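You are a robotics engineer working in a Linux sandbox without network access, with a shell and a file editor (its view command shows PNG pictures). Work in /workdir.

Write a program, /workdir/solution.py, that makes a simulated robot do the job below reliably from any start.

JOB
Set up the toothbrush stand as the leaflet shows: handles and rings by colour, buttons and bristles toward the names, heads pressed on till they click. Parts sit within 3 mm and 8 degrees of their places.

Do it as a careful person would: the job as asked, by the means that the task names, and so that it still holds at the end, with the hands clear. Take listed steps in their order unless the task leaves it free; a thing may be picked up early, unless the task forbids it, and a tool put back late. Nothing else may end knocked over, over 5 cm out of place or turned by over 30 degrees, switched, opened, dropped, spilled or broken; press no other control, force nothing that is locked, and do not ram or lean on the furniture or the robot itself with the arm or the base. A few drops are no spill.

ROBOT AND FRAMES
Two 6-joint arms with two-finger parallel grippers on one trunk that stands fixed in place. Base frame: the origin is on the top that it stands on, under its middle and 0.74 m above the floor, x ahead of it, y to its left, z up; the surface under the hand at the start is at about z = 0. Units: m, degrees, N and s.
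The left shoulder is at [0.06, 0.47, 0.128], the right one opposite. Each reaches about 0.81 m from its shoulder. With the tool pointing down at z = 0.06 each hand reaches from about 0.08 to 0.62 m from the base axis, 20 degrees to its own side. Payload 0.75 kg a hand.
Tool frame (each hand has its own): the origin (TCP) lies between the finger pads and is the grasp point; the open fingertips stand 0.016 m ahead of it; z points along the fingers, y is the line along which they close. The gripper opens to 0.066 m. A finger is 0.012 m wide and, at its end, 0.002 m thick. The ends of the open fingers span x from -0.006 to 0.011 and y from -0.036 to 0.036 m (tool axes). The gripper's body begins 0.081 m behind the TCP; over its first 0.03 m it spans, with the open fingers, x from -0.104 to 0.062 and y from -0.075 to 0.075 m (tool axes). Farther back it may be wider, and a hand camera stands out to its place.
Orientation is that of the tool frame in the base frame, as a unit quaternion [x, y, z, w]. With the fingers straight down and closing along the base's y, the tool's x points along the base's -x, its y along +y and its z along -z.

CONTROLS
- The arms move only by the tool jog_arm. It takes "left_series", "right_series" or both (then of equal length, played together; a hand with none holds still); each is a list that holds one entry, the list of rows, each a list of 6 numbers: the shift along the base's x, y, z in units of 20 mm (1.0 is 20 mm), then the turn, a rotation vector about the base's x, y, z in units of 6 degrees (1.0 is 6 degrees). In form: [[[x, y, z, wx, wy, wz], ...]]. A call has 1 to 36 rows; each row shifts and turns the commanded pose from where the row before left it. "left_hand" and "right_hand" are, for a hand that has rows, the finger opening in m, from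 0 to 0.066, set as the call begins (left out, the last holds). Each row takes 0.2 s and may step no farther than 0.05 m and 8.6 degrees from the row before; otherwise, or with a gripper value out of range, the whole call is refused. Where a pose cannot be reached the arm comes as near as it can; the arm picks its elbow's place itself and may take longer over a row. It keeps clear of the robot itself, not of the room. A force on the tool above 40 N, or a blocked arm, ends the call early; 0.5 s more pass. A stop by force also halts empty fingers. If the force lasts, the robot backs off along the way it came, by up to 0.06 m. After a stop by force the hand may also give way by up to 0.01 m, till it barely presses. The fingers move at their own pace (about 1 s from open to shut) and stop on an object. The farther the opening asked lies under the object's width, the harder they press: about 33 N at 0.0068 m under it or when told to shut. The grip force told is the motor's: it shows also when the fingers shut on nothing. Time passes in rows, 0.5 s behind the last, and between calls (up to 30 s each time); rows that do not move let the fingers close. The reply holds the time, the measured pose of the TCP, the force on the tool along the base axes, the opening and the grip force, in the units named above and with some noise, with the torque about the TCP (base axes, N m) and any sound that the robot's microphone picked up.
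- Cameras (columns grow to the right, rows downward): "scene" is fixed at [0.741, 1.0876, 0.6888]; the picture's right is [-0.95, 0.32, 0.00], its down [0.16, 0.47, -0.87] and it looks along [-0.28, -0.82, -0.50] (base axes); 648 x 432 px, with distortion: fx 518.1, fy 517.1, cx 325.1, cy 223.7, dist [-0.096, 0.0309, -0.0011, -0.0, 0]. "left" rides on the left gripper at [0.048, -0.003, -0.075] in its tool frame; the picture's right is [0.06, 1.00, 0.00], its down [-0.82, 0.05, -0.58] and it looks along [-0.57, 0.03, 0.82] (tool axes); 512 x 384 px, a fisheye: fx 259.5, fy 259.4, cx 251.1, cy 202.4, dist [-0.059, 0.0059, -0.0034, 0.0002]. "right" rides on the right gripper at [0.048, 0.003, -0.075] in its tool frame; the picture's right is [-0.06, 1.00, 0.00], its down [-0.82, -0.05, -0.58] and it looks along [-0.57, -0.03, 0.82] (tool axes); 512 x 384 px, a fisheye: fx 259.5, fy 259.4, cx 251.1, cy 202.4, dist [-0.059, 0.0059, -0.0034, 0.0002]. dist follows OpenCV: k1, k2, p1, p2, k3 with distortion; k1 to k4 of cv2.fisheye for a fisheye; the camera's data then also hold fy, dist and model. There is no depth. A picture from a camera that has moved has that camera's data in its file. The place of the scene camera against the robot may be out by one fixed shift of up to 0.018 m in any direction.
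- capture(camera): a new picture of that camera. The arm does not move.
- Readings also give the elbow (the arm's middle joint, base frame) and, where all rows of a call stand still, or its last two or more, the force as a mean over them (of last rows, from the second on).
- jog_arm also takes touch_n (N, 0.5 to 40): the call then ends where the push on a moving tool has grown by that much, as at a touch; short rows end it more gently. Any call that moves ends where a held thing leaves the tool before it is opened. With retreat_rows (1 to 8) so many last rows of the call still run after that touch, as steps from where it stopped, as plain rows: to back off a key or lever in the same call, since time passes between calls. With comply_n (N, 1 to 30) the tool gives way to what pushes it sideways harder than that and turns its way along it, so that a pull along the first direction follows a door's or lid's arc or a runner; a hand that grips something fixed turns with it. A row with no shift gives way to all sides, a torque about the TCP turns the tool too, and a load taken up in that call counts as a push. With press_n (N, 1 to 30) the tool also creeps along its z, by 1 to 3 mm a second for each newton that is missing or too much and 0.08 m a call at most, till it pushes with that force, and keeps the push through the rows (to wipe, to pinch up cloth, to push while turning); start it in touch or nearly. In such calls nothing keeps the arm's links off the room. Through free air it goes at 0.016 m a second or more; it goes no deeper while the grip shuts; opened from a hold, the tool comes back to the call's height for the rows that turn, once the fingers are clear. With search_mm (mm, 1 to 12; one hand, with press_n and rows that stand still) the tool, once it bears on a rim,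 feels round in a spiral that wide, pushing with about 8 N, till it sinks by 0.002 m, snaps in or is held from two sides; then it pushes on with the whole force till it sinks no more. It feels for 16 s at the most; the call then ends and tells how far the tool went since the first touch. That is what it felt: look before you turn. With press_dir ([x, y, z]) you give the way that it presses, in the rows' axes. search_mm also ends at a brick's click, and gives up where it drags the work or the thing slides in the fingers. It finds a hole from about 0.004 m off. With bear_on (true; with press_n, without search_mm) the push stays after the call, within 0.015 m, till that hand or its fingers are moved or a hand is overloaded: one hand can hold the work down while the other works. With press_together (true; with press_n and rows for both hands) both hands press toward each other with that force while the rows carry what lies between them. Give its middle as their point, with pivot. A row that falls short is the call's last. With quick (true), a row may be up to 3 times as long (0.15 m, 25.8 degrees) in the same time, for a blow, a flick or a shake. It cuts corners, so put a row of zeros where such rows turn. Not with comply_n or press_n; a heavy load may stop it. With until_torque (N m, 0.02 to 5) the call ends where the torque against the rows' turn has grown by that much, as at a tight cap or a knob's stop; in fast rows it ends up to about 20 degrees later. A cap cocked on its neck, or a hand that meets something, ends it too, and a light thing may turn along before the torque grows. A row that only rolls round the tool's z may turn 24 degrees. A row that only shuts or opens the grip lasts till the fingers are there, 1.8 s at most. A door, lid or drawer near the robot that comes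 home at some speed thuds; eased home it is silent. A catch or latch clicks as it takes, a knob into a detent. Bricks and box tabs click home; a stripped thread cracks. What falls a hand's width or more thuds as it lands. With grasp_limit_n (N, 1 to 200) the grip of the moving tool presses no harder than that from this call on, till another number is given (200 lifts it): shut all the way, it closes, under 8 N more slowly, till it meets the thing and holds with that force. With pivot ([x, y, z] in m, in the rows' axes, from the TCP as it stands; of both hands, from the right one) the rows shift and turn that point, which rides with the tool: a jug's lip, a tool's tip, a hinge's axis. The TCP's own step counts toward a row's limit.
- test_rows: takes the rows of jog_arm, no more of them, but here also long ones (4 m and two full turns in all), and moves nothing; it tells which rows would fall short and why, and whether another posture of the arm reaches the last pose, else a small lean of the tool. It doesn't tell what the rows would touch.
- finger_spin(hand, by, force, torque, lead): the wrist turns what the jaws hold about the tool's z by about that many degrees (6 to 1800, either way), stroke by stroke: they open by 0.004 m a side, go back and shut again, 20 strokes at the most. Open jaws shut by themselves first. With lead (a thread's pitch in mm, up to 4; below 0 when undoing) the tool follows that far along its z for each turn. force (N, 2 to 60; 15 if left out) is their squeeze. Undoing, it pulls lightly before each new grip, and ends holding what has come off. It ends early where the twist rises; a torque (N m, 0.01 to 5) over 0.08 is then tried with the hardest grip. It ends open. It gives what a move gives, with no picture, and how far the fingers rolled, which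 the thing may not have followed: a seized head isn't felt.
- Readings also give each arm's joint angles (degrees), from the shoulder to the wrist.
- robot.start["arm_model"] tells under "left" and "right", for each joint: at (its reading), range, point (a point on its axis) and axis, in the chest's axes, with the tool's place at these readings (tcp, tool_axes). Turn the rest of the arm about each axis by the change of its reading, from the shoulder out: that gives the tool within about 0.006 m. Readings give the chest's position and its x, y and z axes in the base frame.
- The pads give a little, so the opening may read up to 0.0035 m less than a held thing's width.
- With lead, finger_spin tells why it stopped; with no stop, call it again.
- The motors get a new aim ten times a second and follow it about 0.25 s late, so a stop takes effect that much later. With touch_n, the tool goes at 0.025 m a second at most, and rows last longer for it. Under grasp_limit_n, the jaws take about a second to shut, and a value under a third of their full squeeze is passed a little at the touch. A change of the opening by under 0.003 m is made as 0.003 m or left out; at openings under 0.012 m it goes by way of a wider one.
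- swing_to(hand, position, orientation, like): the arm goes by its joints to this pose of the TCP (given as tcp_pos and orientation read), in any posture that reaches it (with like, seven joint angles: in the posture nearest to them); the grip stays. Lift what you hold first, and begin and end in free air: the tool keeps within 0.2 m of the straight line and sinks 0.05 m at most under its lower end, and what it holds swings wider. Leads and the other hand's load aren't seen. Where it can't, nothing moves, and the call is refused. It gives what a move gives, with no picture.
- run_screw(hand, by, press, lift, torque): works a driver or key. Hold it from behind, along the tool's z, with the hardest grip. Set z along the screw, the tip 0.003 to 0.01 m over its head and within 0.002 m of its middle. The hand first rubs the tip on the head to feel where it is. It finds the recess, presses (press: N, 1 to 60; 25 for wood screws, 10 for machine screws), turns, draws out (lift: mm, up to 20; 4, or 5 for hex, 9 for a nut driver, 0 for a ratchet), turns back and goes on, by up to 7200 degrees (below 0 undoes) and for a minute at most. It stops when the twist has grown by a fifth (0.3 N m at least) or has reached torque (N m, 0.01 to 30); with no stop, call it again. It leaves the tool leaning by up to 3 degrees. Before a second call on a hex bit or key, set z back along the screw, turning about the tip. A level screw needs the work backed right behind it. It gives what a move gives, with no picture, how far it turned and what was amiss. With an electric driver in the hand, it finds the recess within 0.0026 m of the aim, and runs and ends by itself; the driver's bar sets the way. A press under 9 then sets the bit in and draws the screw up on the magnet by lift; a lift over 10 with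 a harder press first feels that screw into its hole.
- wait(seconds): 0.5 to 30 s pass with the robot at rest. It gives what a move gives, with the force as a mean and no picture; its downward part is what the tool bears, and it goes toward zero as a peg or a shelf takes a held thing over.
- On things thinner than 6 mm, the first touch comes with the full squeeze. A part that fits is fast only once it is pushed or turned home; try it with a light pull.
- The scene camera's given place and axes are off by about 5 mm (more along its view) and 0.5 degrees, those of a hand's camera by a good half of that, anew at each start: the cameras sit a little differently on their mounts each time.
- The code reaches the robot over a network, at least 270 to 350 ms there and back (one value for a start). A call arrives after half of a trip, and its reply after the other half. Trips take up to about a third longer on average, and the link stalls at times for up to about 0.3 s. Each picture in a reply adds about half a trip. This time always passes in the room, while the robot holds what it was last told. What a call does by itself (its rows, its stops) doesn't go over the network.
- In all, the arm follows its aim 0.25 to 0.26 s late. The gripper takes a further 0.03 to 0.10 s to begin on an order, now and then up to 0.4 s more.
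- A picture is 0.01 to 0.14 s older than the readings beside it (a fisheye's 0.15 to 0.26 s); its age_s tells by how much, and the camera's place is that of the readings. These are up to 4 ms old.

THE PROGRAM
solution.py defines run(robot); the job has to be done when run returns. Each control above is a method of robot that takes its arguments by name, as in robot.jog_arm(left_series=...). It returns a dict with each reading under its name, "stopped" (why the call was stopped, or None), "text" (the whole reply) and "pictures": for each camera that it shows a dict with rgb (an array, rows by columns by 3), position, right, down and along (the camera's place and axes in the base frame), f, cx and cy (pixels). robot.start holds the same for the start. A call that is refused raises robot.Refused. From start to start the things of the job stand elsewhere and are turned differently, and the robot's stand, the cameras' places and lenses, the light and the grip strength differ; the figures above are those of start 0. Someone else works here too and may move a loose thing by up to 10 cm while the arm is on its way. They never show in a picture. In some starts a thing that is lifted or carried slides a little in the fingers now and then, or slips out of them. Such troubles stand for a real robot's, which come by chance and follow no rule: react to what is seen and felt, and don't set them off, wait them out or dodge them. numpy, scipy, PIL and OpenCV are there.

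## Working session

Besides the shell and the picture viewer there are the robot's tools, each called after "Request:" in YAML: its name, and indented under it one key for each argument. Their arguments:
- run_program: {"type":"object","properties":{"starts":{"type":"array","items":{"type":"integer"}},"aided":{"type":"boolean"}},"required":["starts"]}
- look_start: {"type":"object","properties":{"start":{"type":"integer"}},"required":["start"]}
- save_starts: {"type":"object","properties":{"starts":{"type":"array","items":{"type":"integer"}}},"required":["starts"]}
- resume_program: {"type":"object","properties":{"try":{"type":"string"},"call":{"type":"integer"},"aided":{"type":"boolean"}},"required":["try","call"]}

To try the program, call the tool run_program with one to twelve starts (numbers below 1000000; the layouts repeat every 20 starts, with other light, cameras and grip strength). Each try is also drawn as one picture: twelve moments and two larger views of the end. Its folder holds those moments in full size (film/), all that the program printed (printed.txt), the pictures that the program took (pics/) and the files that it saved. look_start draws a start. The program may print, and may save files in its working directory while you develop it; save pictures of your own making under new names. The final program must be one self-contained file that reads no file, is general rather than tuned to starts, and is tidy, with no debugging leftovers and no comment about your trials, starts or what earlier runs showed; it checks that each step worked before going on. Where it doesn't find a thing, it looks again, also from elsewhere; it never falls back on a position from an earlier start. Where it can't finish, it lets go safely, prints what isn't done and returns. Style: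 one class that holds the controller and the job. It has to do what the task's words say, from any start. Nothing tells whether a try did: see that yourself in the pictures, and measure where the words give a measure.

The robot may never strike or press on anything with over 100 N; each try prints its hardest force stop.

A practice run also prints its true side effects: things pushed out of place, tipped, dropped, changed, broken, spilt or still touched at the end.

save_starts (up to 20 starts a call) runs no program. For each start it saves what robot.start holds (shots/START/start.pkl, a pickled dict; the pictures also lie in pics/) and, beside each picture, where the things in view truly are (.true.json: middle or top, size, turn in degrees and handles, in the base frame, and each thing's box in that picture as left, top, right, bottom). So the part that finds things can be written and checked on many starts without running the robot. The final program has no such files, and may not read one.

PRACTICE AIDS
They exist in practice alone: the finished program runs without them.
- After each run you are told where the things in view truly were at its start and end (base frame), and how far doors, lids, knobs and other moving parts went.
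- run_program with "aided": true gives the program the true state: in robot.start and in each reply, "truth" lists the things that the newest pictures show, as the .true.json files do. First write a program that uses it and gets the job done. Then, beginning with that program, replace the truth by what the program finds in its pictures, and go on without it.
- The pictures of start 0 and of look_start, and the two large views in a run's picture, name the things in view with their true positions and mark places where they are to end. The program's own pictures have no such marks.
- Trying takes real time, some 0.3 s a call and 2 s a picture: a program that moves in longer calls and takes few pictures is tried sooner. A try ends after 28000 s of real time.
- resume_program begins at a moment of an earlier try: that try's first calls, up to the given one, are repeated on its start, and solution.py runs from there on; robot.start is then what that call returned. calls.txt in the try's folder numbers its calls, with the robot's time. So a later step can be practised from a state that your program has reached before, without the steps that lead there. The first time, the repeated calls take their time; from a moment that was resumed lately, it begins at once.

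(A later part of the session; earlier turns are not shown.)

Request:
run_program:
  starts: [244,264,266,263,267,268,269,273,278,281]
  aided: true

```text
start 244: the program ran to its end; ended at 2584 s after 871 calls; force stops 0; side effects: none; picture: runs/047_start244/film.png
truly, at the start (base frame, m): toothbrush stand middle [0.113, -0.04, 0.015], turned 85.0 degrees; teal brush handle middle [0.106, -0.281, 0.08], turned 70.0 degrees; teal marker ring middle [0.156, 0.179, 0.004], turned 143.0 degrees; blue brush handle middle [0.225, -0.294, 0.08], turned 93.0 degrees; blue marker ring middle [-0.042, 0.287, 0.008], turned 81.0 degrees; pink brush handle middle [0.046, -0.275, 0.08], turned 78.0 degrees; pink marker ring middle [0.208, 0.232, 0.016], turned 0.0 degrees; yellow brush handle middle [0.166, -0.288, 0.08], turned 100.0 degrees; yellow marker ring middle [0.045, 0.186, 0.004], turned 73.0 degrees; green rinse cup middle [0.231, 0.166, 0.038], turned 105.0 degrees; fresh brush head middle [0.188, 0.313, 0.052], turned 86.0 degrees; fresh brush head middle [0.128, 0.317, 0.052], turned 86.0 degrees; fresh brush head middle [0.068, 0.321, 0.052], turned 86.0 degrees; fresh brush head middle [0.009, 0.325, 0.052], turned 86.0 degrees; peg board middle [0.094, 0.291, 0.014], turned 86.0 degrees; handle block middle [0.136, -0.284, 0.012], turned 84.0 degrees
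truly, at the end (base frame, m): toothbrush stand middle [0.113, -0.04, 0.015], turned 85.0 degrees; teal brush handle middle [0.102, -0.165, 0.084], turned 85.0 degrees; teal marker ring middle [0.103, -0.164, 0.132], turned 78.0 degrees; blue brush handle middle [0.108, -0.11, 0.084], turned 87.0 degrees; blue marker ring middle [0.108, -0.109, 0.132], turned 54.0 degrees; pink brush handle middle [0.113, -0.055, 0.084], turned 86.0 degrees; pink marker ring middle [0.112, -0.055, 0.132], turned 92.0 degrees; yellow brush handle middle [0.117, 0.0, 0.084], turned 85.0 degrees; yellow marker ring middle [0.117, 0.0, 0.132], turned -29.0 degrees; green rinse cup middle [0.122, 0.071, 0.048], turned 40.0 degrees; fresh brush head middle [0.105, -0.165, 0.179], turned 87.0 degrees; fresh brush head middle [0.11, -0.11, 0.178], turned 86.0 degrees; fresh brush head middle [0.115, -0.055, 0.178], turned 85.0 degrees; fresh brush head middle [0.119, -0.001, 0.178], turned 86.0 degrees
871 251 2144s 250MB ["out of the left arm's reach", 'no room to work on the head', 'no room to work on the head']

start 264: the program ran to its end; ended at 2033 s after 693 calls; force stops 0; side effects: none; picture: runs/047_start264/film.png
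truly, at the start (base frame, m): toothbrush stand middle [0.113, -0.04, 0.015], turned 85.0 degrees; teal brush handle middle [0.106, -0.281, 0.08], turned 70.0 degrees; teal marker ring middle [0.156, 0.179, 0.004], turned 143.0 degrees; blue brush handle middle [0.225, -0.294, 0.08], turned 93.0 degrees; blue marker ring middle [-0.042, 0.288, 0.008], turned 81.0 degrees; pink brush handle middle [0.046, -0.275, 0.08], turned 78.0 degrees; pink marker ring middle [0.208, 0.232, 0.016], turned 0.0 degrees; yellow brush handle middle [0.165, -0.288, 0.08], turned 100.0 degrees; yellow marker ring middle [0.045, 0.186, 0.004], turned 73.0 degrees; green rinse cup middle [0.231, 0.166, 0.038], turned 105.0 degrees; fresh brush head middle [0.188, 0.313, 0.052], turned 86.0 degrees; fresh brush head middle [0.128, 0.317, 0.052], turned 86.0 degrees; fresh brush head middle [0.069, 0.321, 0.052], turned 86.0 degrees; fresh brush head middle [0.009, 0.325, 0.052], turned 86.0 degrees; peg board middle [0.094, 0.291, 0.014], turned 86.0 degrees; handle block middle [0.136, -0.284, 0.012], turned 84.0 degrees
truly, at the end (base frame, m): toothbrush stand middle [0.113, -0.04, 0.015], turned 85.0 degrees; teal brush handle middle [0.102, -0.165, 0.084], turned 85.0 degrees; teal marker ring middle [0.102, -0.165, 0.132], turned 59.0 degrees; blue brush handle middle [0.108, -0.109, 0.084], turned 85.0 degrees; blue marker ring middle [0.108, -0.109, 0.132], turned 48.0 degrees; pink brush handle middle [0.112, -0.056, 0.084], turned 84.0 degrees; pink marker ring middle [0.112, -0.056, 0.132], turned -133.0 degrees; yellow brush handle middle [0.117, 0.0, 0.084], turned 85.0 degrees; yellow marker ring middle [0.117, 0.001, 0.132], turned -156.0 degrees; green rinse cup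 middle [0.123, 0.071, 0.048], turned -92.0 degrees; fresh brush head middle [0.105, -0.165, 0.178], turned 87.0 degrees; fresh brush head middle [0.11, -0.11, 0.178], turned 85.0 degrees; fresh brush head middle [0.114, -0.056, 0.178], turned 85.0 degrees; fresh brush head middle [0.119, 0.0, 0.178], turned 85.0 degrees
693 198 1712s 244MB []

start 266: the program ran to its end; ended at 2096 s after 696 calls; force stops 0; side effects: none; picture: runs/047_start266/film.png
truly, at the start (base frame, m): toothbrush stand middle [0.218, -0.054, 0.015], turned -56.0 degrees; teal brush handle middle [0.088, -0.316, 0.08], turned 51.0 degrees; teal marker ring middle [0.185, 0.173, 0.016], turned 138.0 degrees; blue brush handle middle [0.197, -0.367, 0.08], turned 74.0 degrees; pink brush handle middle [0.034, -0.291, 0.08], turned 59.0 degrees; pink marker ring middle [0.277, 0.142, 0.004], turned -165.0 degrees; yellow brush handle middle [0.143, -0.342, 0.08], turned 81.0 degrees; yellow marker ring middle [0.103, 0.201, 0.016], turned 51.0 degrees; green rinse cup middle [0.122, 0.326, 0.038], turned -179.0 degrees; fresh brush head middle [0.224, 0.241, 0.052], turned 90.0 degrees; fresh brush head middle [0.164, 0.241, 0.052], turned 90.0 degrees; fresh brush head middle [0.104, 0.24, 0.052], turned 90.0 degrees; fresh brush head middle [0.044, 0.24, 0.052], turned 90.0 degrees; peg board middle [0.132, 0.213, 0.014], turned 90.0 degrees; handle block middle [0.116, -0.329, 0.012], turned 65.0 degrees
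truly, at the end (base frame, m): toothbrush stand middle [0.218, -0.054, 0.015], turned -56.0 degrees; teal brush handle middle [0.149, 0.05, 0.084], turned -53.0 degrees; teal marker ring middle [0.149, 0.05, 0.132], turned 32.0 degrees; blue brush handle middle [0.18, 0.004, 0.084], turned -57.0 degrees; blue marker ring middle [0.18, 0.003, 0.132], turned 29.0 degrees; pink brush handle middle [0.21, -0.042, 0.084], turned -54.0 degrees; pink marker ring middle [0.21, -0.043, 0.132], turned -131.0 degrees; yellow brush handle middle [0.241, -0.088, 0.084], turned -54.0 degrees; yellow marker ring middle [0.241, -0.088, 0.132], turned -111.0 degrees; green rinse cup middle [0.281, -0.147, 0.048], turned -96.0 degrees; fresh brush head middle [0.239, -0.089, 0.178], turned -53.0 degrees; fresh brush head middle [0.178, 0.002, 0.178], turned -56.0 degrees; fresh brush head middle [0.147, 0.049, 0.179], turned -57.0 degrees; fresh brush head middle [0.208, -0.043, 0.178], turned -55.0 degrees
696 192 1803s 270MB []

start 263: the program ran to its end; ended at 2123 s after 721 calls; force stops 0; side effects: none; picture: runs/047_start263/film.png
truly, at the start (base frame, m): toothbrush stand middle [0.151, -0.069, 0.015], turned -87.0 degrees; teal brush handle middle [0.17, 0.194, 0.08], turned -131.0 degrees; teal marker ring middle [0.145, -0.269, 0.016], turned -82.0 degrees; blue brush handle middle [0.063, 0.249, 0.08], turned -108.0 degrees; blue marker ring middle [0.258, -0.283, 0.016], turned 33.0 degrees; pink brush handle middle [0.223, 0.167, 0.08], turned -123.0 degrees; pink marker ring middle [0.017, -0.156, 0.004], turned -116.0 degrees; yellow brush handle middle [0.116, 0.222, 0.08], turned -101.0 degrees; yellow marker ring middle [0.194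, -0.269, 0.016], turned 45.0 degrees; green rinse cup middle [0.353, -0.409, 0.038], turned -1.0 degrees; fresh brush head middle [0.118, -0.333, 0.052], turned -90.0 degrees; fresh brush head middle [0.178, -0.333, 0.052], turned -90.0 degrees; fresh brush head middle [0.238, -0.333, 0.052], turned -90.0 degrees; peg board middle [0.15, -0.305, 0.014], turned -90.0 degrees
truly, at the end (base frame, m): toothbrush stand middle [0.151, -0.068, 0.015], turned -87.0 degrees; teal brush handle middle [0.145, 0.056, 0.084], turned -88.0 degrees; teal marker ring middle [0.145, 0.056, 0.132], turned 130.0 degrees; blue brush handle middle [0.147, 0.001, 0.084], turned -85.0 degrees; blue marker ring middle [0.147, 0.002, 0.132], turned 101.0 degrees; pink brush handle middle [0.15, -0.053, 0.084], turned -89.0 degrees; pink marker ring middle [0.15, -0.052, 0.132], turned 24.0 degrees; yellow brush handle middle [0.153, -0.109, 0.084], turned -89.0 degrees; yellow marker ring middle [0.153, -0.109, 0.132], turned -23.0 degrees; green rinse cup middle [0.156, -0.18, 0.048], turned -173.0 degrees; fresh brush head middle [0.143, 0.056, 0.178], turned -87.0 degrees; fresh brush head middle [0.151, -0.109, 0.179], turned -87.0 degrees; fresh brush head middle [0.148, -0.053, 0.178], turned -86.0 degrees; fresh brush head middle [0.145, 0.001, 0.178], turned -86.0 degrees
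721 206 1833s 263MB ['the left arm was stopped: stopped in row', 'something is not where it was']

start 267: the program ran to its end; ended at 2123 s after 704 calls; force stops 0; side effects: none; picture: runs/047_start267/film.png
truly, at the start (base frame, m): toothbrush stand middle [0.134, 0.035, 0.015], turned -91.0 degrees; teal brush handle middle [0.193, 0.306, 0.08], turned -84.0 degrees; teal marker ring middle [0.052, -0.133, 0.004], turned 143.0 degrees; blue brush handle middle [0.08, 0.265, 0.08], turned -61.0 degrees; blue marker ring middle [0.219, -0.246, 0.016], turned 8.0 degrees; pink brush handle middle [0.249, 0.327, 0.08], turned -76.0 degrees; pink marker ring middle [0.032, -0.181, 0.004], turned 70.0 degrees; yellow brush handle middle [0.137, 0.286, 0.08], turned -54.0 degrees; yellow marker ring middle [0.183, -0.201, 0.016], turned -114.0 degrees; green rinse cup middle [0.207, -0.378, 0.038], turned -54.0 degrees; fresh brush head middle [0.058, -0.283, 0.052], turned -90.0 degrees; fresh brush head middle [0.118, -0.283, 0.052], turned -90.0 degrees; fresh brush head middle [0.178, -0.283, 0.052], turned -90.0 degrees; fresh brush head middle [0.238, -0.283, 0.052], turned -90.0 degrees; handle block middle [0.165, 0.296, 0.012], turned -70.0 degrees; leaflet middle [0.471, 0.123, 0.133], turned -91.0 degrees
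truly, at the end (base frame, m): toothbrush stand middle [0.204, -0.002, 0.015], turned -93.0 degrees; teal brush handle middle [0.21, 0.123, 0.084], turned -92.0 degrees; teal marker ring middle [0.21, 0.122, 0.132], turned -164.0 degrees; blue brush handle middle [0.207, 0.069, 0.084], turned -95.0 degrees; blue marker ring middle [0.208, 0.069, 0.132], turned 133.0 degrees; pink brush handle middle [0.204, 0.014, 0.084], turned -93.0 degrees; pink marker ring middle [0.204, 0.014, 0.132], turned -101.0 degrees; yellow brush handle middle [0.202, -0.042, 0.084], turned -93.0 degrees; yellow marker ring middle [0.202, -0.043, 0.132], turned -117.0 degrees; green rinse cup middle [0.199, -0.114, 0.048], turned 92.0 degrees; fresh brush head middle [0.205, 0.069, 0.178], turned -94.0 degrees; fresh brush head middle [0.208, 0.123, 0.178], turned -92.0 degrees; fresh brush head middle [0.202, 0.014, 0.178], turned -93.0 degrees; fresh brush head middle [0.2, -0.042, 0.178], turned -93.0 degrees
704 206 1737s 246MB ['something is not where it was']

start 268: the program ran to its end; ended at 2230 s after 742 calls; force stops 0; side effects: none; picture: runs/047_start268/film.png
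truly, at the start (base frame, m): toothbrush stand middle [0.188, -0.037, 0.015], turned -101.0 degrees; teal brush handle middle [0.296, 0.233, 0.08], turned -114.0 degrees; teal marker ring middle [0.066, -0.123, 0.004], turned 64.0 degrees; blue brush handle middle [0.178, 0.254, 0.08], turned -91.0 degrees; blue marker ring middle [0.275, -0.23, 0.004], turned 18.0 degrees; pink brush handle middle [0.355, 0.223, 0.08], turned -106.0 degrees; yellow brush handle middle [0.237, 0.244, 0.08], turned -84.0 degrees; yellow marker ring middle [0.05, -0.164, 0.004], turned 159.0 degrees; green rinse cup middle [0.312, -0.433, 0.038], turned -56.0 degrees; fresh brush head middle [0.058, -0.333, 0.052], turned -90.0 degrees; fresh brush head middle [0.118, -0.333, 0.052], turned -90.0 degrees; fresh brush head middle [0.178, -0.333, 0.052], turned -90.0 degrees; fresh brush head middle [0.238, -0.333, 0.052], turned -90.0 degrees; leaflet middle [0.444, -0.152, 0.133], turned -85.0 degrees; peg board middle [0.15, -0.305, 0.014], turned -90.0 degrees; handle block middle [0.267, 0.239, 0.012], turned -100.0 degrees
truly, at the end (base frame, m): toothbrush stand middle [0.188, -0.037, 0.015], turned -101.0 degrees; teal brush handle middle [0.212, 0.086, 0.084], turned -102.0 degrees; teal marker ring middle [0.212, 0.087, 0.132], turned 17.0 degrees; blue brush handle middle [0.201, 0.031, 0.084], turned -103.0 degrees; blue marker ring middle [0.201, 0.031, 0.132], turned 30.0 degrees; pink brush handle middle [0.19, -0.023, 0.084], turned -98.0 degrees; pink marker ring middle [0.191, -0.022, 0.132], turned -133.0 degrees; yellow brush handle middle [0.18, -0.076, 0.084], turned -101.0 degrees; yellow marker ring middle [0.179, -0.077, 0.132], turned -156.0 degrees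; green rinse cup middle [0.166, -0.146, 0.048], turned 117.0 degrees; fresh brush head middle [0.177, -0.076, 0.178], turned -101.0 degrees; fresh brush head middle [0.188, -0.022, 0.178], turned -102.0 degrees; fresh brush head middle [0.21, 0.086, 0.178], turned -102.0 degrees; fresh brush head middle [0.199, 0.031, 0.178], turned -102.0 degrees
742 205 1892s 275MB []

start 269: the program ran to its end; ended at 2680 s after 923 calls; force stops 0; side effects: none; picture: runs/047_start269/film.png
truly, at the start (base frame, m): toothbrush stand middle [0.412, -0.074, 0.015], turned 122.0 degrees; teal brush handle middle [0.336, -0.421, 0.08], turned 77.0 degrees; teal marker ring middle [0.476, 0.147, 0.016], turned 25.0 degrees; blue brush handle middle [0.456, -0.419, 0.08], turned 100.0 degrees; blue marker ring middle [0.136, 0.119, 0.004], turned -113.0 degrees; pink brush handle middle [0.276, -0.421, 0.08], turned 85.0 degrees; pink marker ring middle [0.544, 0.134, 0.016], turned -92.0 degrees; yellow brush handle middle [0.396, -0.42, 0.08], turned 107.0 degrees; yellow marker ring middle [0.363, 0.158, 0.016], turned -91.0 degrees; green rinse cup middle [0.249, 0.264, 0.038], turned 31.0 degrees; fresh brush head middle [0.52, 0.196, 0.052], turned 91.0 degrees; fresh brush head middle [0.461, 0.194, 0.052], turned 91.0 degrees; fresh brush head middle [0.401, 0.193, 0.052], turned 91.0 degrees; fresh brush head middle [0.341, 0.191, 0.052], turned 91.0 degrees; leaflet middle [0.171, -0.138, 0.133], turned 92.0 degrees; peg board middle [0.429, 0.165, 0.014], turned 91.0 degrees
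truly, at the end (base frame, m): toothbrush stand middle [0.412, -0.074, 0.015], turned 122.0 degrees; teal brush handle middle [0.479, -0.181, 0.084], turned 121.0 degrees; teal marker ring middle [0.479, -0.181, 0.132], turned 172.0 degrees; blue brush handle middle [0.45, -0.134, 0.084], turned 123.0 degrees; blue marker ring middle [0.45, -0.133, 0.132], turned 52.0 degrees; pink brush handle middle [0.42, -0.087, 0.084], turned 122.0 degrees; pink marker ring middle [0.419, -0.088, 0.132], turned -170.0 degrees; yellow brush handle middle [0.389, -0.04, 0.084], turned 122.0 degrees; yellow marker ring middle [0.389, -0.04, 0.132], turned 76.0 degrees; green rinse cup middle [0.352, 0.021, 0.048], turned 115.0 degrees; fresh brush head middle [0.48, -0.179, 0.178], turned 123.0 degrees; fresh brush head middle [0.452, -0.132, 0.178], turned 122.0 degrees; fresh brush head middle [0.422, -0.086, 0.178], turned 121.0 degrees; fresh brush head middle [0.391, -0.039, 0.178], turned 122.0 degrees; handle block middle [0.366, -0.421, 0.012], turned 91.0 degrees
923 263 2225s 254MB []

start 273: the program ran to its end; ended at 2585 s after 876 calls; force stops 0; side effects: none; picture: runs/047_start273/film.png
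truly, at the start (base frame, m): toothbrush stand middle [0.45, -0.105, 0.015], turned 101.0 degrees; teal brush handle middle [0.399, -0.346, 0.08], turned 59.0 degrees; teal marker ring middle [0.484, 0.166, 0.016], turned -27.0 degrees; blue brush handle middle [0.513, -0.383, 0.08], turned 82.0 degrees; blue marker ring middle [0.326, 0.135, 0.004], turned 161.0 degrees; pink brush handle middle [0.341, -0.328, 0.08], turned 67.0 degrees; pink marker ring middle [0.541, 0.112, 0.004], turned -30.0 degrees; yellow brush handle middle [0.456, -0.365, 0.08], turned 89.0 degrees; yellow marker ring middle [0.458, 0.213, 0.016], turned -20.0 degrees; green rinse cup middle [0.411, 0.357, 0.038], turned -34.0 degrees; fresh brush head middle [0.56, 0.248, 0.052], turned 92.0 degrees; fresh brush head middle [0.5, 0.246, 0.052], turned 92.0 degrees; fresh brush head middle [0.44, 0.244, 0.052], turned 92.0 degrees; fresh brush head middle [0.38, 0.241, 0.052], turned 92.0 degrees; leaflet middle [0.187, -0.032, 0.133], turned 91.0 degrees; peg board middle [0.469, 0.217, 0.014], turned 92.0 degrees
truly, at the end (base frame, m): toothbrush stand middle [0.45, -0.105, 0.015], turned 101.0 degrees; teal brush handle middle [0.472, -0.227, 0.084], turned 101.0 degrees; teal marker ring middle [0.472, -0.227, 0.132], turned 41.0 degrees; blue brush handle middle [0.462, -0.174, 0.084], turned 97.0 degrees; blue marker ring middle [0.463, -0.173, 0.132], turned -135.0 degrees; pink brush handle middle [0.452, -0.12, 0.084], turned 103.0 degrees; pink marker ring middle [0.453, -0.12, 0.132], turned -120.0 degrees; yellow brush handle middle [0.442, -0.065, 0.084], turned 103.0 degrees; yellow marker ring middle [0.442, -0.066, 0.132], turned -176.0 degrees; green rinse cup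 middle [0.429, 0.005, 0.048], turned -42.0 degrees; fresh brush head middle [0.475, -0.227, 0.178], turned 100.0 degrees; fresh brush head middle [0.465, -0.173, 0.178], turned 100.0 degrees; fresh brush head middle [0.455, -0.119, 0.178], turned 101.0 degrees; fresh brush head middle [0.444, -0.065, 0.178], turned 98.0 degrees
876 257 2104s 252MB []

start 278: the program ran to its end; ended at 2211 s after 802 calls; force stops 0; side effects: none; picture: runs/047_start278/film.png
truly, at the start (base frame, m): toothbrush stand middle [0.481, -0.037, 0.015], turned 80.0 degrees; teal brush handle middle [0.341, -0.371, 0.08], turned 96.0 degrees; teal marker ring middle [0.491, 0.159, 0.016], turned 74.0 degrees; blue brush handle middle [0.453, -0.329, 0.08], turned 119.0 degrees; blue marker ring middle [0.331, 0.202, 0.016], turned 64.0 degrees; pink brush handle middle [0.285, -0.392, 0.08], turned 104.0 degrees; pink marker ring middle [0.635, 0.189, 0.004], turned 129.0 degrees; yellow brush handle middle [0.397, -0.35, 0.08], turned 126.0 degrees; yellow marker ring middle [0.387, 0.193, 0.016], turned -79.0 degrees; green rinse cup middle [0.498, 0.374, 0.038], turned -149.0 degrees; fresh brush head middle [0.545, 0.229, 0.052], turned 87.0 degrees; fresh brush head middle [0.485, 0.232, 0.052], turned 87.0 degrees; fresh brush head middle [0.425, 0.235, 0.052], turned 87.0 degrees; fresh brush head middle [0.365, 0.238, 0.052], turned 87.0 degrees; leaflet middle [0.209, -0.05, 0.133], turned 91.0 degrees; peg board middle [0.451, 0.206, 0.014], turned 87.0 degrees
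truly, at the end (base frame, m): toothbrush stand middle [0.482, -0.037, 0.015], turned 80.0 degrees; teal brush handle middle [0.459, -0.159, 0.084], turned 76.0 degrees; teal marker ring middle [0.459, -0.159, 0.132], turned -147.0 degrees; blue brush handle middle [0.469, -0.106, 0.084], turned 80.0 degrees; blue marker ring middle [0.469, -0.106, 0.132], turned -62.0 degrees; pink brush handle middle [0.478, -0.052, 0.084], turned 78.0 degrees; pink marker ring middle [0.478, -0.053, 0.132], turned -169.0 degrees; yellow brush handle middle [0.489, 0.003, 0.084], turned 77.0 degrees; yellow marker ring middle [0.489, 0.003, 0.132], turned 163.0 degrees; green rinse cup middle [0.502, 0.073, 0.048], turned -119.0 degrees; fresh brush head middle [0.461, -0.159, 0.178], turned 79.0 degrees; fresh brush head middle [0.481, -0.052, 0.178], turned 78.0 degrees; fresh brush head middle [0.471, -0.107, 0.178], turned 80.0 degrees; fresh brush head middle [0.491, 0.003, 0.178], turned 78.0 degrees; handle block middle [0.369, -0.361, 0.012], turned 110.0 degrees
802 227 1820s 244MB []

start 281: the program ran to its end; ended at 2346 s after 797 calls; force stops 0; side effects: none; picture: runs/047_start281/film.png
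truly, at the start (base frame, m): toothbrush stand middle [0.134, 0.042, 0.015], turned 101.0 degrees; teal brush handle middle [0.307, 0.331, 0.08], turned -97.0 degrees; teal marker ring middle [0.056, -0.173, 0.016], turned -89.0 degrees; blue brush handle middle [0.188, 0.317, 0.08], turned -74.0 degrees; blue marker ring middle [0.233, -0.079, 0.004], turned -39.0 degrees; pink brush handle middle [0.366, 0.338, 0.08], turned -89.0 degrees; pink marker ring middle [0.02, -0.147, 0.016], turned -122.0 degrees; yellow brush handle middle [0.247, 0.324, 0.08], turned -67.0 degrees; yellow marker ring middle [0.153, -0.155, 0.016], turned -172.0 degrees; green rinse cup middle [0.3, -0.257, 0.038], turned -171.0 degrees; fresh brush head middle [-0.006, -0.229, 0.052], turned -89.0 degrees; fresh brush head middle [0.054, -0.228, 0.052], turned -89.0 degrees; fresh brush head middle [0.114, -0.227, 0.052], turned -89.0 degrees; fresh brush head middle [0.174, -0.226, 0.052], turned -89.0 degrees; leaflet middle [0.441, 0.048, 0.133], turned -89.0 degrees; handle block middle [0.277, 0.328, 0.012], turned -83.0 degrees
truly, at the end (base frame, m): toothbrush stand middle [0.134, 0.042, 0.015], turned 101.0 degrees; teal brush handle middle [0.159, -0.08, 0.084], turned 100.0 degrees; teal marker ring middle [0.159, -0.08, 0.132], turned 94.0 degrees; blue brush handle middle [0.148, -0.027, 0.084], turned 104.0 degrees; blue marker ring middle [0.147, -0.027, 0.132], turned 100.0 degrees; pink brush handle middle [0.137, 0.027, 0.084], turned 100.0 degrees; pink marker ring middle [0.137, 0.027, 0.132], turned -149.0 degrees; yellow brush handle middle [0.126, 0.081, 0.084], turned 101.0 degrees; yellow marker ring middle [0.126, 0.08, 0.132], turned 127.0 degrees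; green rinse cup middle [0.111, 0.151, 0.048], turned -144.0 degrees; fresh brush head middle [0.15, -0.026, 0.178], turned 102.0 degrees; fresh brush head middle [0.139, 0.028, 0.178], turned 103.0 degrees; fresh brush head middle [0.128, 0.081, 0.178], turned 100.0 degrees; fresh brush head middle [0.161, -0.079, 0.178], turned 103.0 degrees
797 219 1974s 243MB []
```

```bash
cd /workdir && for d in runs/047_*; do echo -n "${d#*start}: "; grep "in_place .* True" $d/trace.txt | awk '{print $2}' | awk '!s[$0]++' | tr '\n' ' '; grep -c "rake" $d/trace.txt; done; for r in 263 267 244; do echo "== $r"; grep -B2 -A4 "SETBACK" runs/047_start$r/trace.txt | sed 's/ \(boar\|bloc\|cup\|[tbpy]ring\):[^ ]*//g' | grep -v "recover\|\] bring" | cut -c1-135; done
```

```text
244: yhand phand bhand thand yring pring bring tring head0 head1 head2 head3 cup 0
263: thand bhand phand yhand tring bring pring yring head0 head1 head2 head3 cup 0
264: yhand phand bhand thand yring pring bring tring head0 head1 head2 head3 cup 0
266: thand bhand phand yhand tring bring pring yring head0 head1 head2 head3 cup 0
267: thand bhand phand yhand tring bring pring yring head0 head1 head2 head3 cup 0
268: thand bhand phand yhand tring bring pring yring head0 head1 head2 head3 cup 0
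269: yhand phand bhand thand yring pring bring tring head0 head1 head2 head3 cup 0
273: yhand phand bhand thand yring pring bring tring head0 head1 head2 head3 cup 0
278: yhand phand bhand thand yring pring bring tring head0 head1 head2 head3 cup 0
281: thand bhand phand yhand tring bring pring yring head0 head1 head2 head3 cup 0
== 263
   shut 0.0257 32.9
   TEXT 88 ['stopped in row 11 (left hand): the held thing left the tool; the commanded pose is now the measured one']
SETBACK 88 the left arm was stopped: stopped in row 11 (left hand): the held thing left the tool; the commanded pose is now the measure
   find thand True 1 score 0.84 [0.13  0.138 0.014] e[4,0,1]y-89t90/91
92 [356s] study thand
--
147 [487s] feel_in thand* 
   #46 l stan:F(0.24,1.00,1.00,117,1)e[2,0,0]y1 thand*:F(0.81,0.40,0.92,152,0)e[-1,0,-1]y2q0.87/0.00 phand:G(0.63,0.12)e[-15,8,-1]y4t0/
SETBACK 148 something is not where it was
149 [489s] confirm bloc
   #47 l stan:F(0.75,1.00,0.99,214,3)e[2,0,0]y1 thand*:F(0.81,0.77,0.92,152,1)e[-2,1,0]y2t18/18q0.84/0.00
== 267
   #15 r stan:T(0.55,0.38,0.24,53,-1)e[-65,37,0]y2
   #16 r stan:G(0.75,0.29)e[-65,37,0]y2
SETBACK 40 something is not where it was
40 [226s] calibrate right
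   find stan True 1 score 0.87 [ 0.205 -0.003  0.   ] e[2,-1,0]y1
   #17 r stan:F(0.65,1.00,1.00,268,4)e[5,2,0]y1 leaf:T
== 244
   #133 l stan:F(0.51,1.00,1.00,145,1)e[3,0,0]y1 bhand:F phand:F(0.33,1.00,0.91,77,6)e[4,0,0]y1 head1*:F()e[2,1,0]y1t13/15q0.41/0.76 he
   #134 l bhand:T phand:F(0.36,1.00,0.75,62,2)e[4,0,0]y1 head1*:F()e[4,3,1]y1t26/29q0.36/0.76
SETBACK 448 out of the left arm's reach
   plan head1* left relay [0.15 0.17] pitch 27 w None worth 0.50
448 [1083s] set_down head1* 
--
   #146 l stan:F(0.22,1.00,1.00,92,2)e[3,0,0]y1 phand:H(0.00,0.00)e[4,0,0]y1 head1*:F(0.78,0.99,0.66,69,2)e[3,1,2]y-0q0.49/0.00 head0:F
   #147 r leaf:T phand:H(0.00,0.00)e[3,0,0]y1 head1*:F(0.46,1.00,0.80,61,3)e[3,1,0]y-0q0.78/0.79 head0:F
SETBACK 495 no room to work on the head
   plan head1* left relay [0.15 0.18] pitch 29 w None worth 0.51
495 [1201s] set_down head1* 
--
   #171 l stan:F(0.21,0.99,1.00,74,3)e[3,0,0]y1 phand:F(0.27,1.00,1.00,39,4)e[4,0,0]y1 head1*:F()e[2,1,1]y0t6/4q0.25/0.71 head0:T
   #172 r stan:F(0.52,1.00,0.98,100,0)e[3,0,1]y1 phand:F(0.33,1.00,0.90,56,5)e[4,0,0]y1 head1*:F(0.46,0.99,0.71,63,4)e[4,1,-1]y0t4/4q0.
SETBACK 582 no room to work on the head
   plan head1* left relay [0.15 0.17] pitch 27 w None worth 0.50
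582 [1418s] set_down head1* 
```

View /workdir/runs/047_start267/film.png

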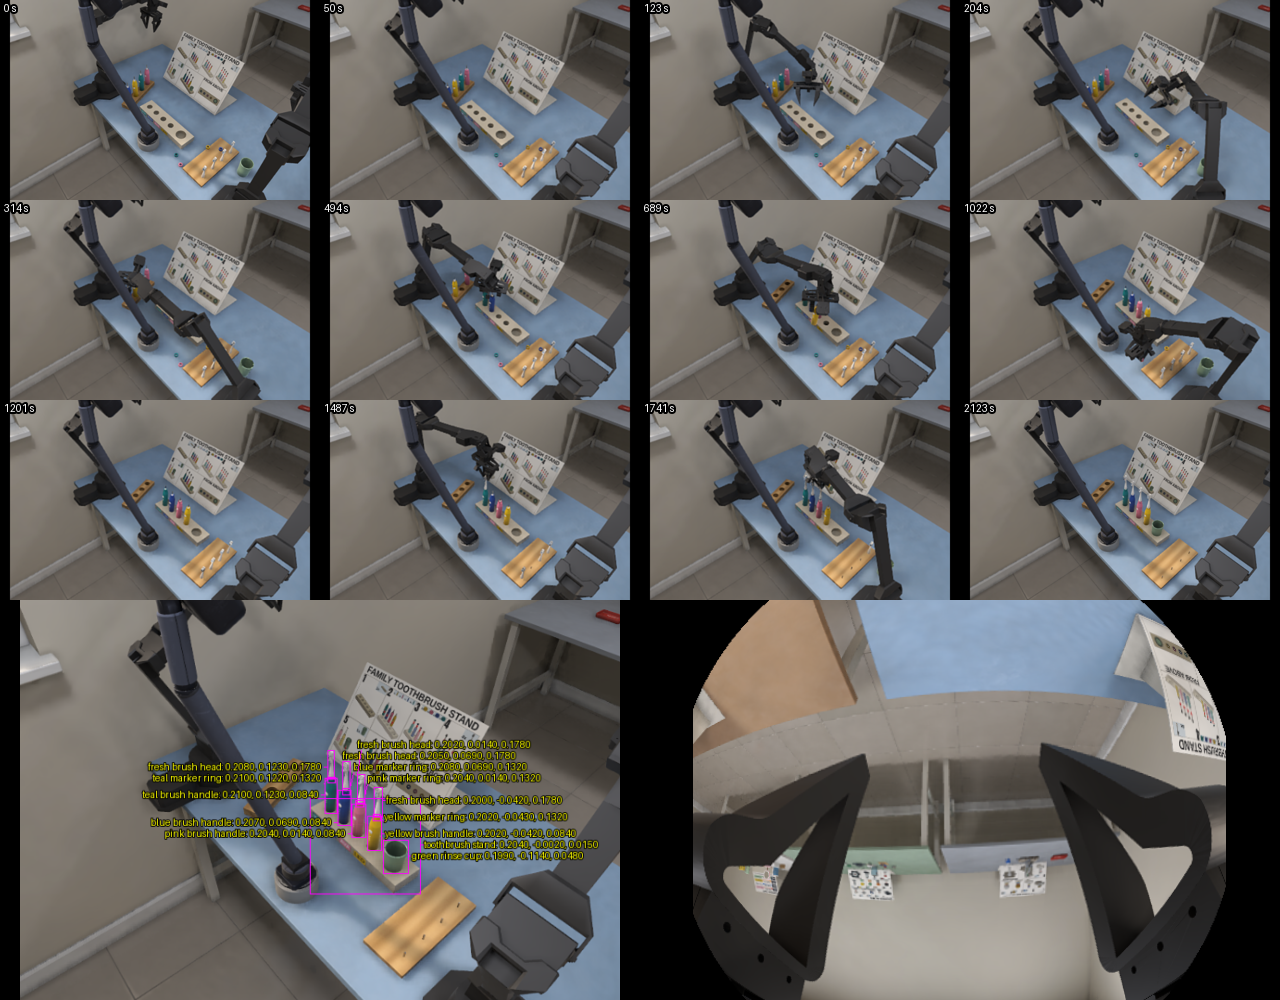

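```bash
cd /workdir && cat dev/final.sh && bash dev/final.sh && wc -l solution.py && python -m py_compile solution.py && diff solution.py dev/fallback_v3.py && echo same; grep -n -i "DEV\b\|truth\|debug\|open(\|pickle\|imwrite\|trial\|earlier\|\.save(" solution.py | head -20; grep -n "^class \|^def \|^import \|^from " solution.py; awk 'length>120' solution.py | head; free -g; nproc
```

```text
#!/bin/bash
# clean build -> solution.py
cd /workdir && cat src/*.py | grep -v '# DEV$' > solution.py && python3 -c "import ast;ast.parse(open('solution.py').read())" && wc -l solution.py
2706 solution.py
2706 solution.py
same
2:from itertools import product
3:from types import SimpleNamespace as Record
5:import cv2
6:import numpy as np
7:from scipy import ndimage
8:from scipy.optimize import linear_sum_assignment
9:from scipy.spatial import ConvexHull
10:from scipy.spatial.distance import cdist
11:from scipy.spatial.transform import Rotation
20:class Setback(Exception):
26:def unit(v):
30:def turn(w):
35:def turn_of(R):
40:def about(axis, angle):
52:def pose(p=(0, 0, 0), R=np.eye(3)):
60:def inverse(T):
65:def carry(T, points):
70:def shifted(T, d):
76:def nudged(T, d):
81:def gap(A, B):
86:def upright(p, yaw=0.0):
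90:def yaw_of(T):
94:def tilt_of(T):
98:def wrap(a):
102:def hand_axes(heading, pitch):
117:def chain(hand, q):
131:def forward(hand, q):
135:def jacobian(hand, q):
141:def backward(hand, T, bend=1):
158:def joints_near(hand, T, q, firmness=1e-4):
168:def weight_torque(hand, q):
184:def pixels(view, X):
202:def project(view, points):
206:def rays(view, uv):
217:def on_level(view, uv, z):
223:def sample(image, uv):
269:def stroke(a, b, step):
276:def hoop(radius, z, step):
284:def gather(pieces):
292:def inside_profile(profile, points):
302:def round_outline(profile, eye, step, creases=()):
325:def box_outline(middle, half, rounding, eye, step):
340:def inside_part(kind, points):
347:def slab_outline(kind, eye, step):
363:def finger_outline(opening):
372:def outline(kind, eye, step):
385:def find_edges(image, uv, normals, reach, polarity):
401:def lever(arm):
436:def tool_balls(opening):
442:def arm_balls(hand, q):
453:def base_distance(points):
461:def box_distance(points, T, half):
466:def box_corners(half):
470:def solid_distance(points, corners):
477:def ball_distance(points, balls):
495:def hue_charts():
509:def likeness(view, colour):
515:def bluest_area(hues):
523:def probe_rows(sides, *ends):
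544:def flat_probes(kind, eye, margin):
561:def probes(kind, T, view, widen):
585:def nudged_many(T, d):
622:def lowest(kind, T):
628:def is_lying(T):
632:def tip_height(tools):
637:def grasps(kind, T):
652:def by_stem(kind, G):
657:def leaning(kind, G):
701:class ToothbrushJob:
2705:def run(robot):
    sight = unit(eye - points)[:, None] * np.r_[-np.geomspace(0.0008, 0.03, 10), np.geomspace(0.0008, 0.12, 30)][:, None]
          'cup': probe_rows([(8, 24, 7, 6), (28, 25, 7, 6), (48, 26, 7, 6), (68, 27, 7, 6)], (0, 23.5, 7, 6), (75, 27, 7, 6))}
BRUSH_CORNERS = np.array([[x * side, y, z] for x, y in ((4.8, 2.2), (4.2, -11)) for side in (-1, 1) for z in (58, 78)]) / 1000
FOUND = {'stand': 0.55, 'leaflet': 0.57, 'board': 0.5, 'block': 0.4, 'cup': 0.45, 'handle': 0.4, 'ring': 0.42, 'head': 0.6}
    return inverse(T) @ tools, width, against + 0.3 * np.abs(pitch - BEST_PITCH[kind]) + 0.25 * (pitch < 0) * (kind != 'ring')
HEIGHTS = {'leaflet': 0.275, 'stand': 0.04, 'block': 0.04, 'board': 0.04, 'cup': 0.08, 'handle': 0.16, 'ring': 0.02, 'head': 0.095}
        return pose(self.reading[hand + '_tcp_pos'], Rotation.from_quat(self.reading[hand + '_orientation']).as_matrix())
        view.grid = rays(view, np.stack(np.meshgrid(np.arange(1.5, width, 4), np.arange(1.5, height, 4)), -1)) @ view.T[:3, :3]
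        rows = np.c_[pixels(view, local), np.minimum(balls[:, 3] / distance * view.focal[0], 400), values + 0 * distance]
        upper, fore = (np.c_[links, np.full(len(links), LINK_RADIUS)] for links in arm_balls(hand, self.true_joints(hand, q)))
               total        used        free      shared  buff/cache   available
Mem:               3           0           2           0           0           3
Swap:              0           0           0
2
```

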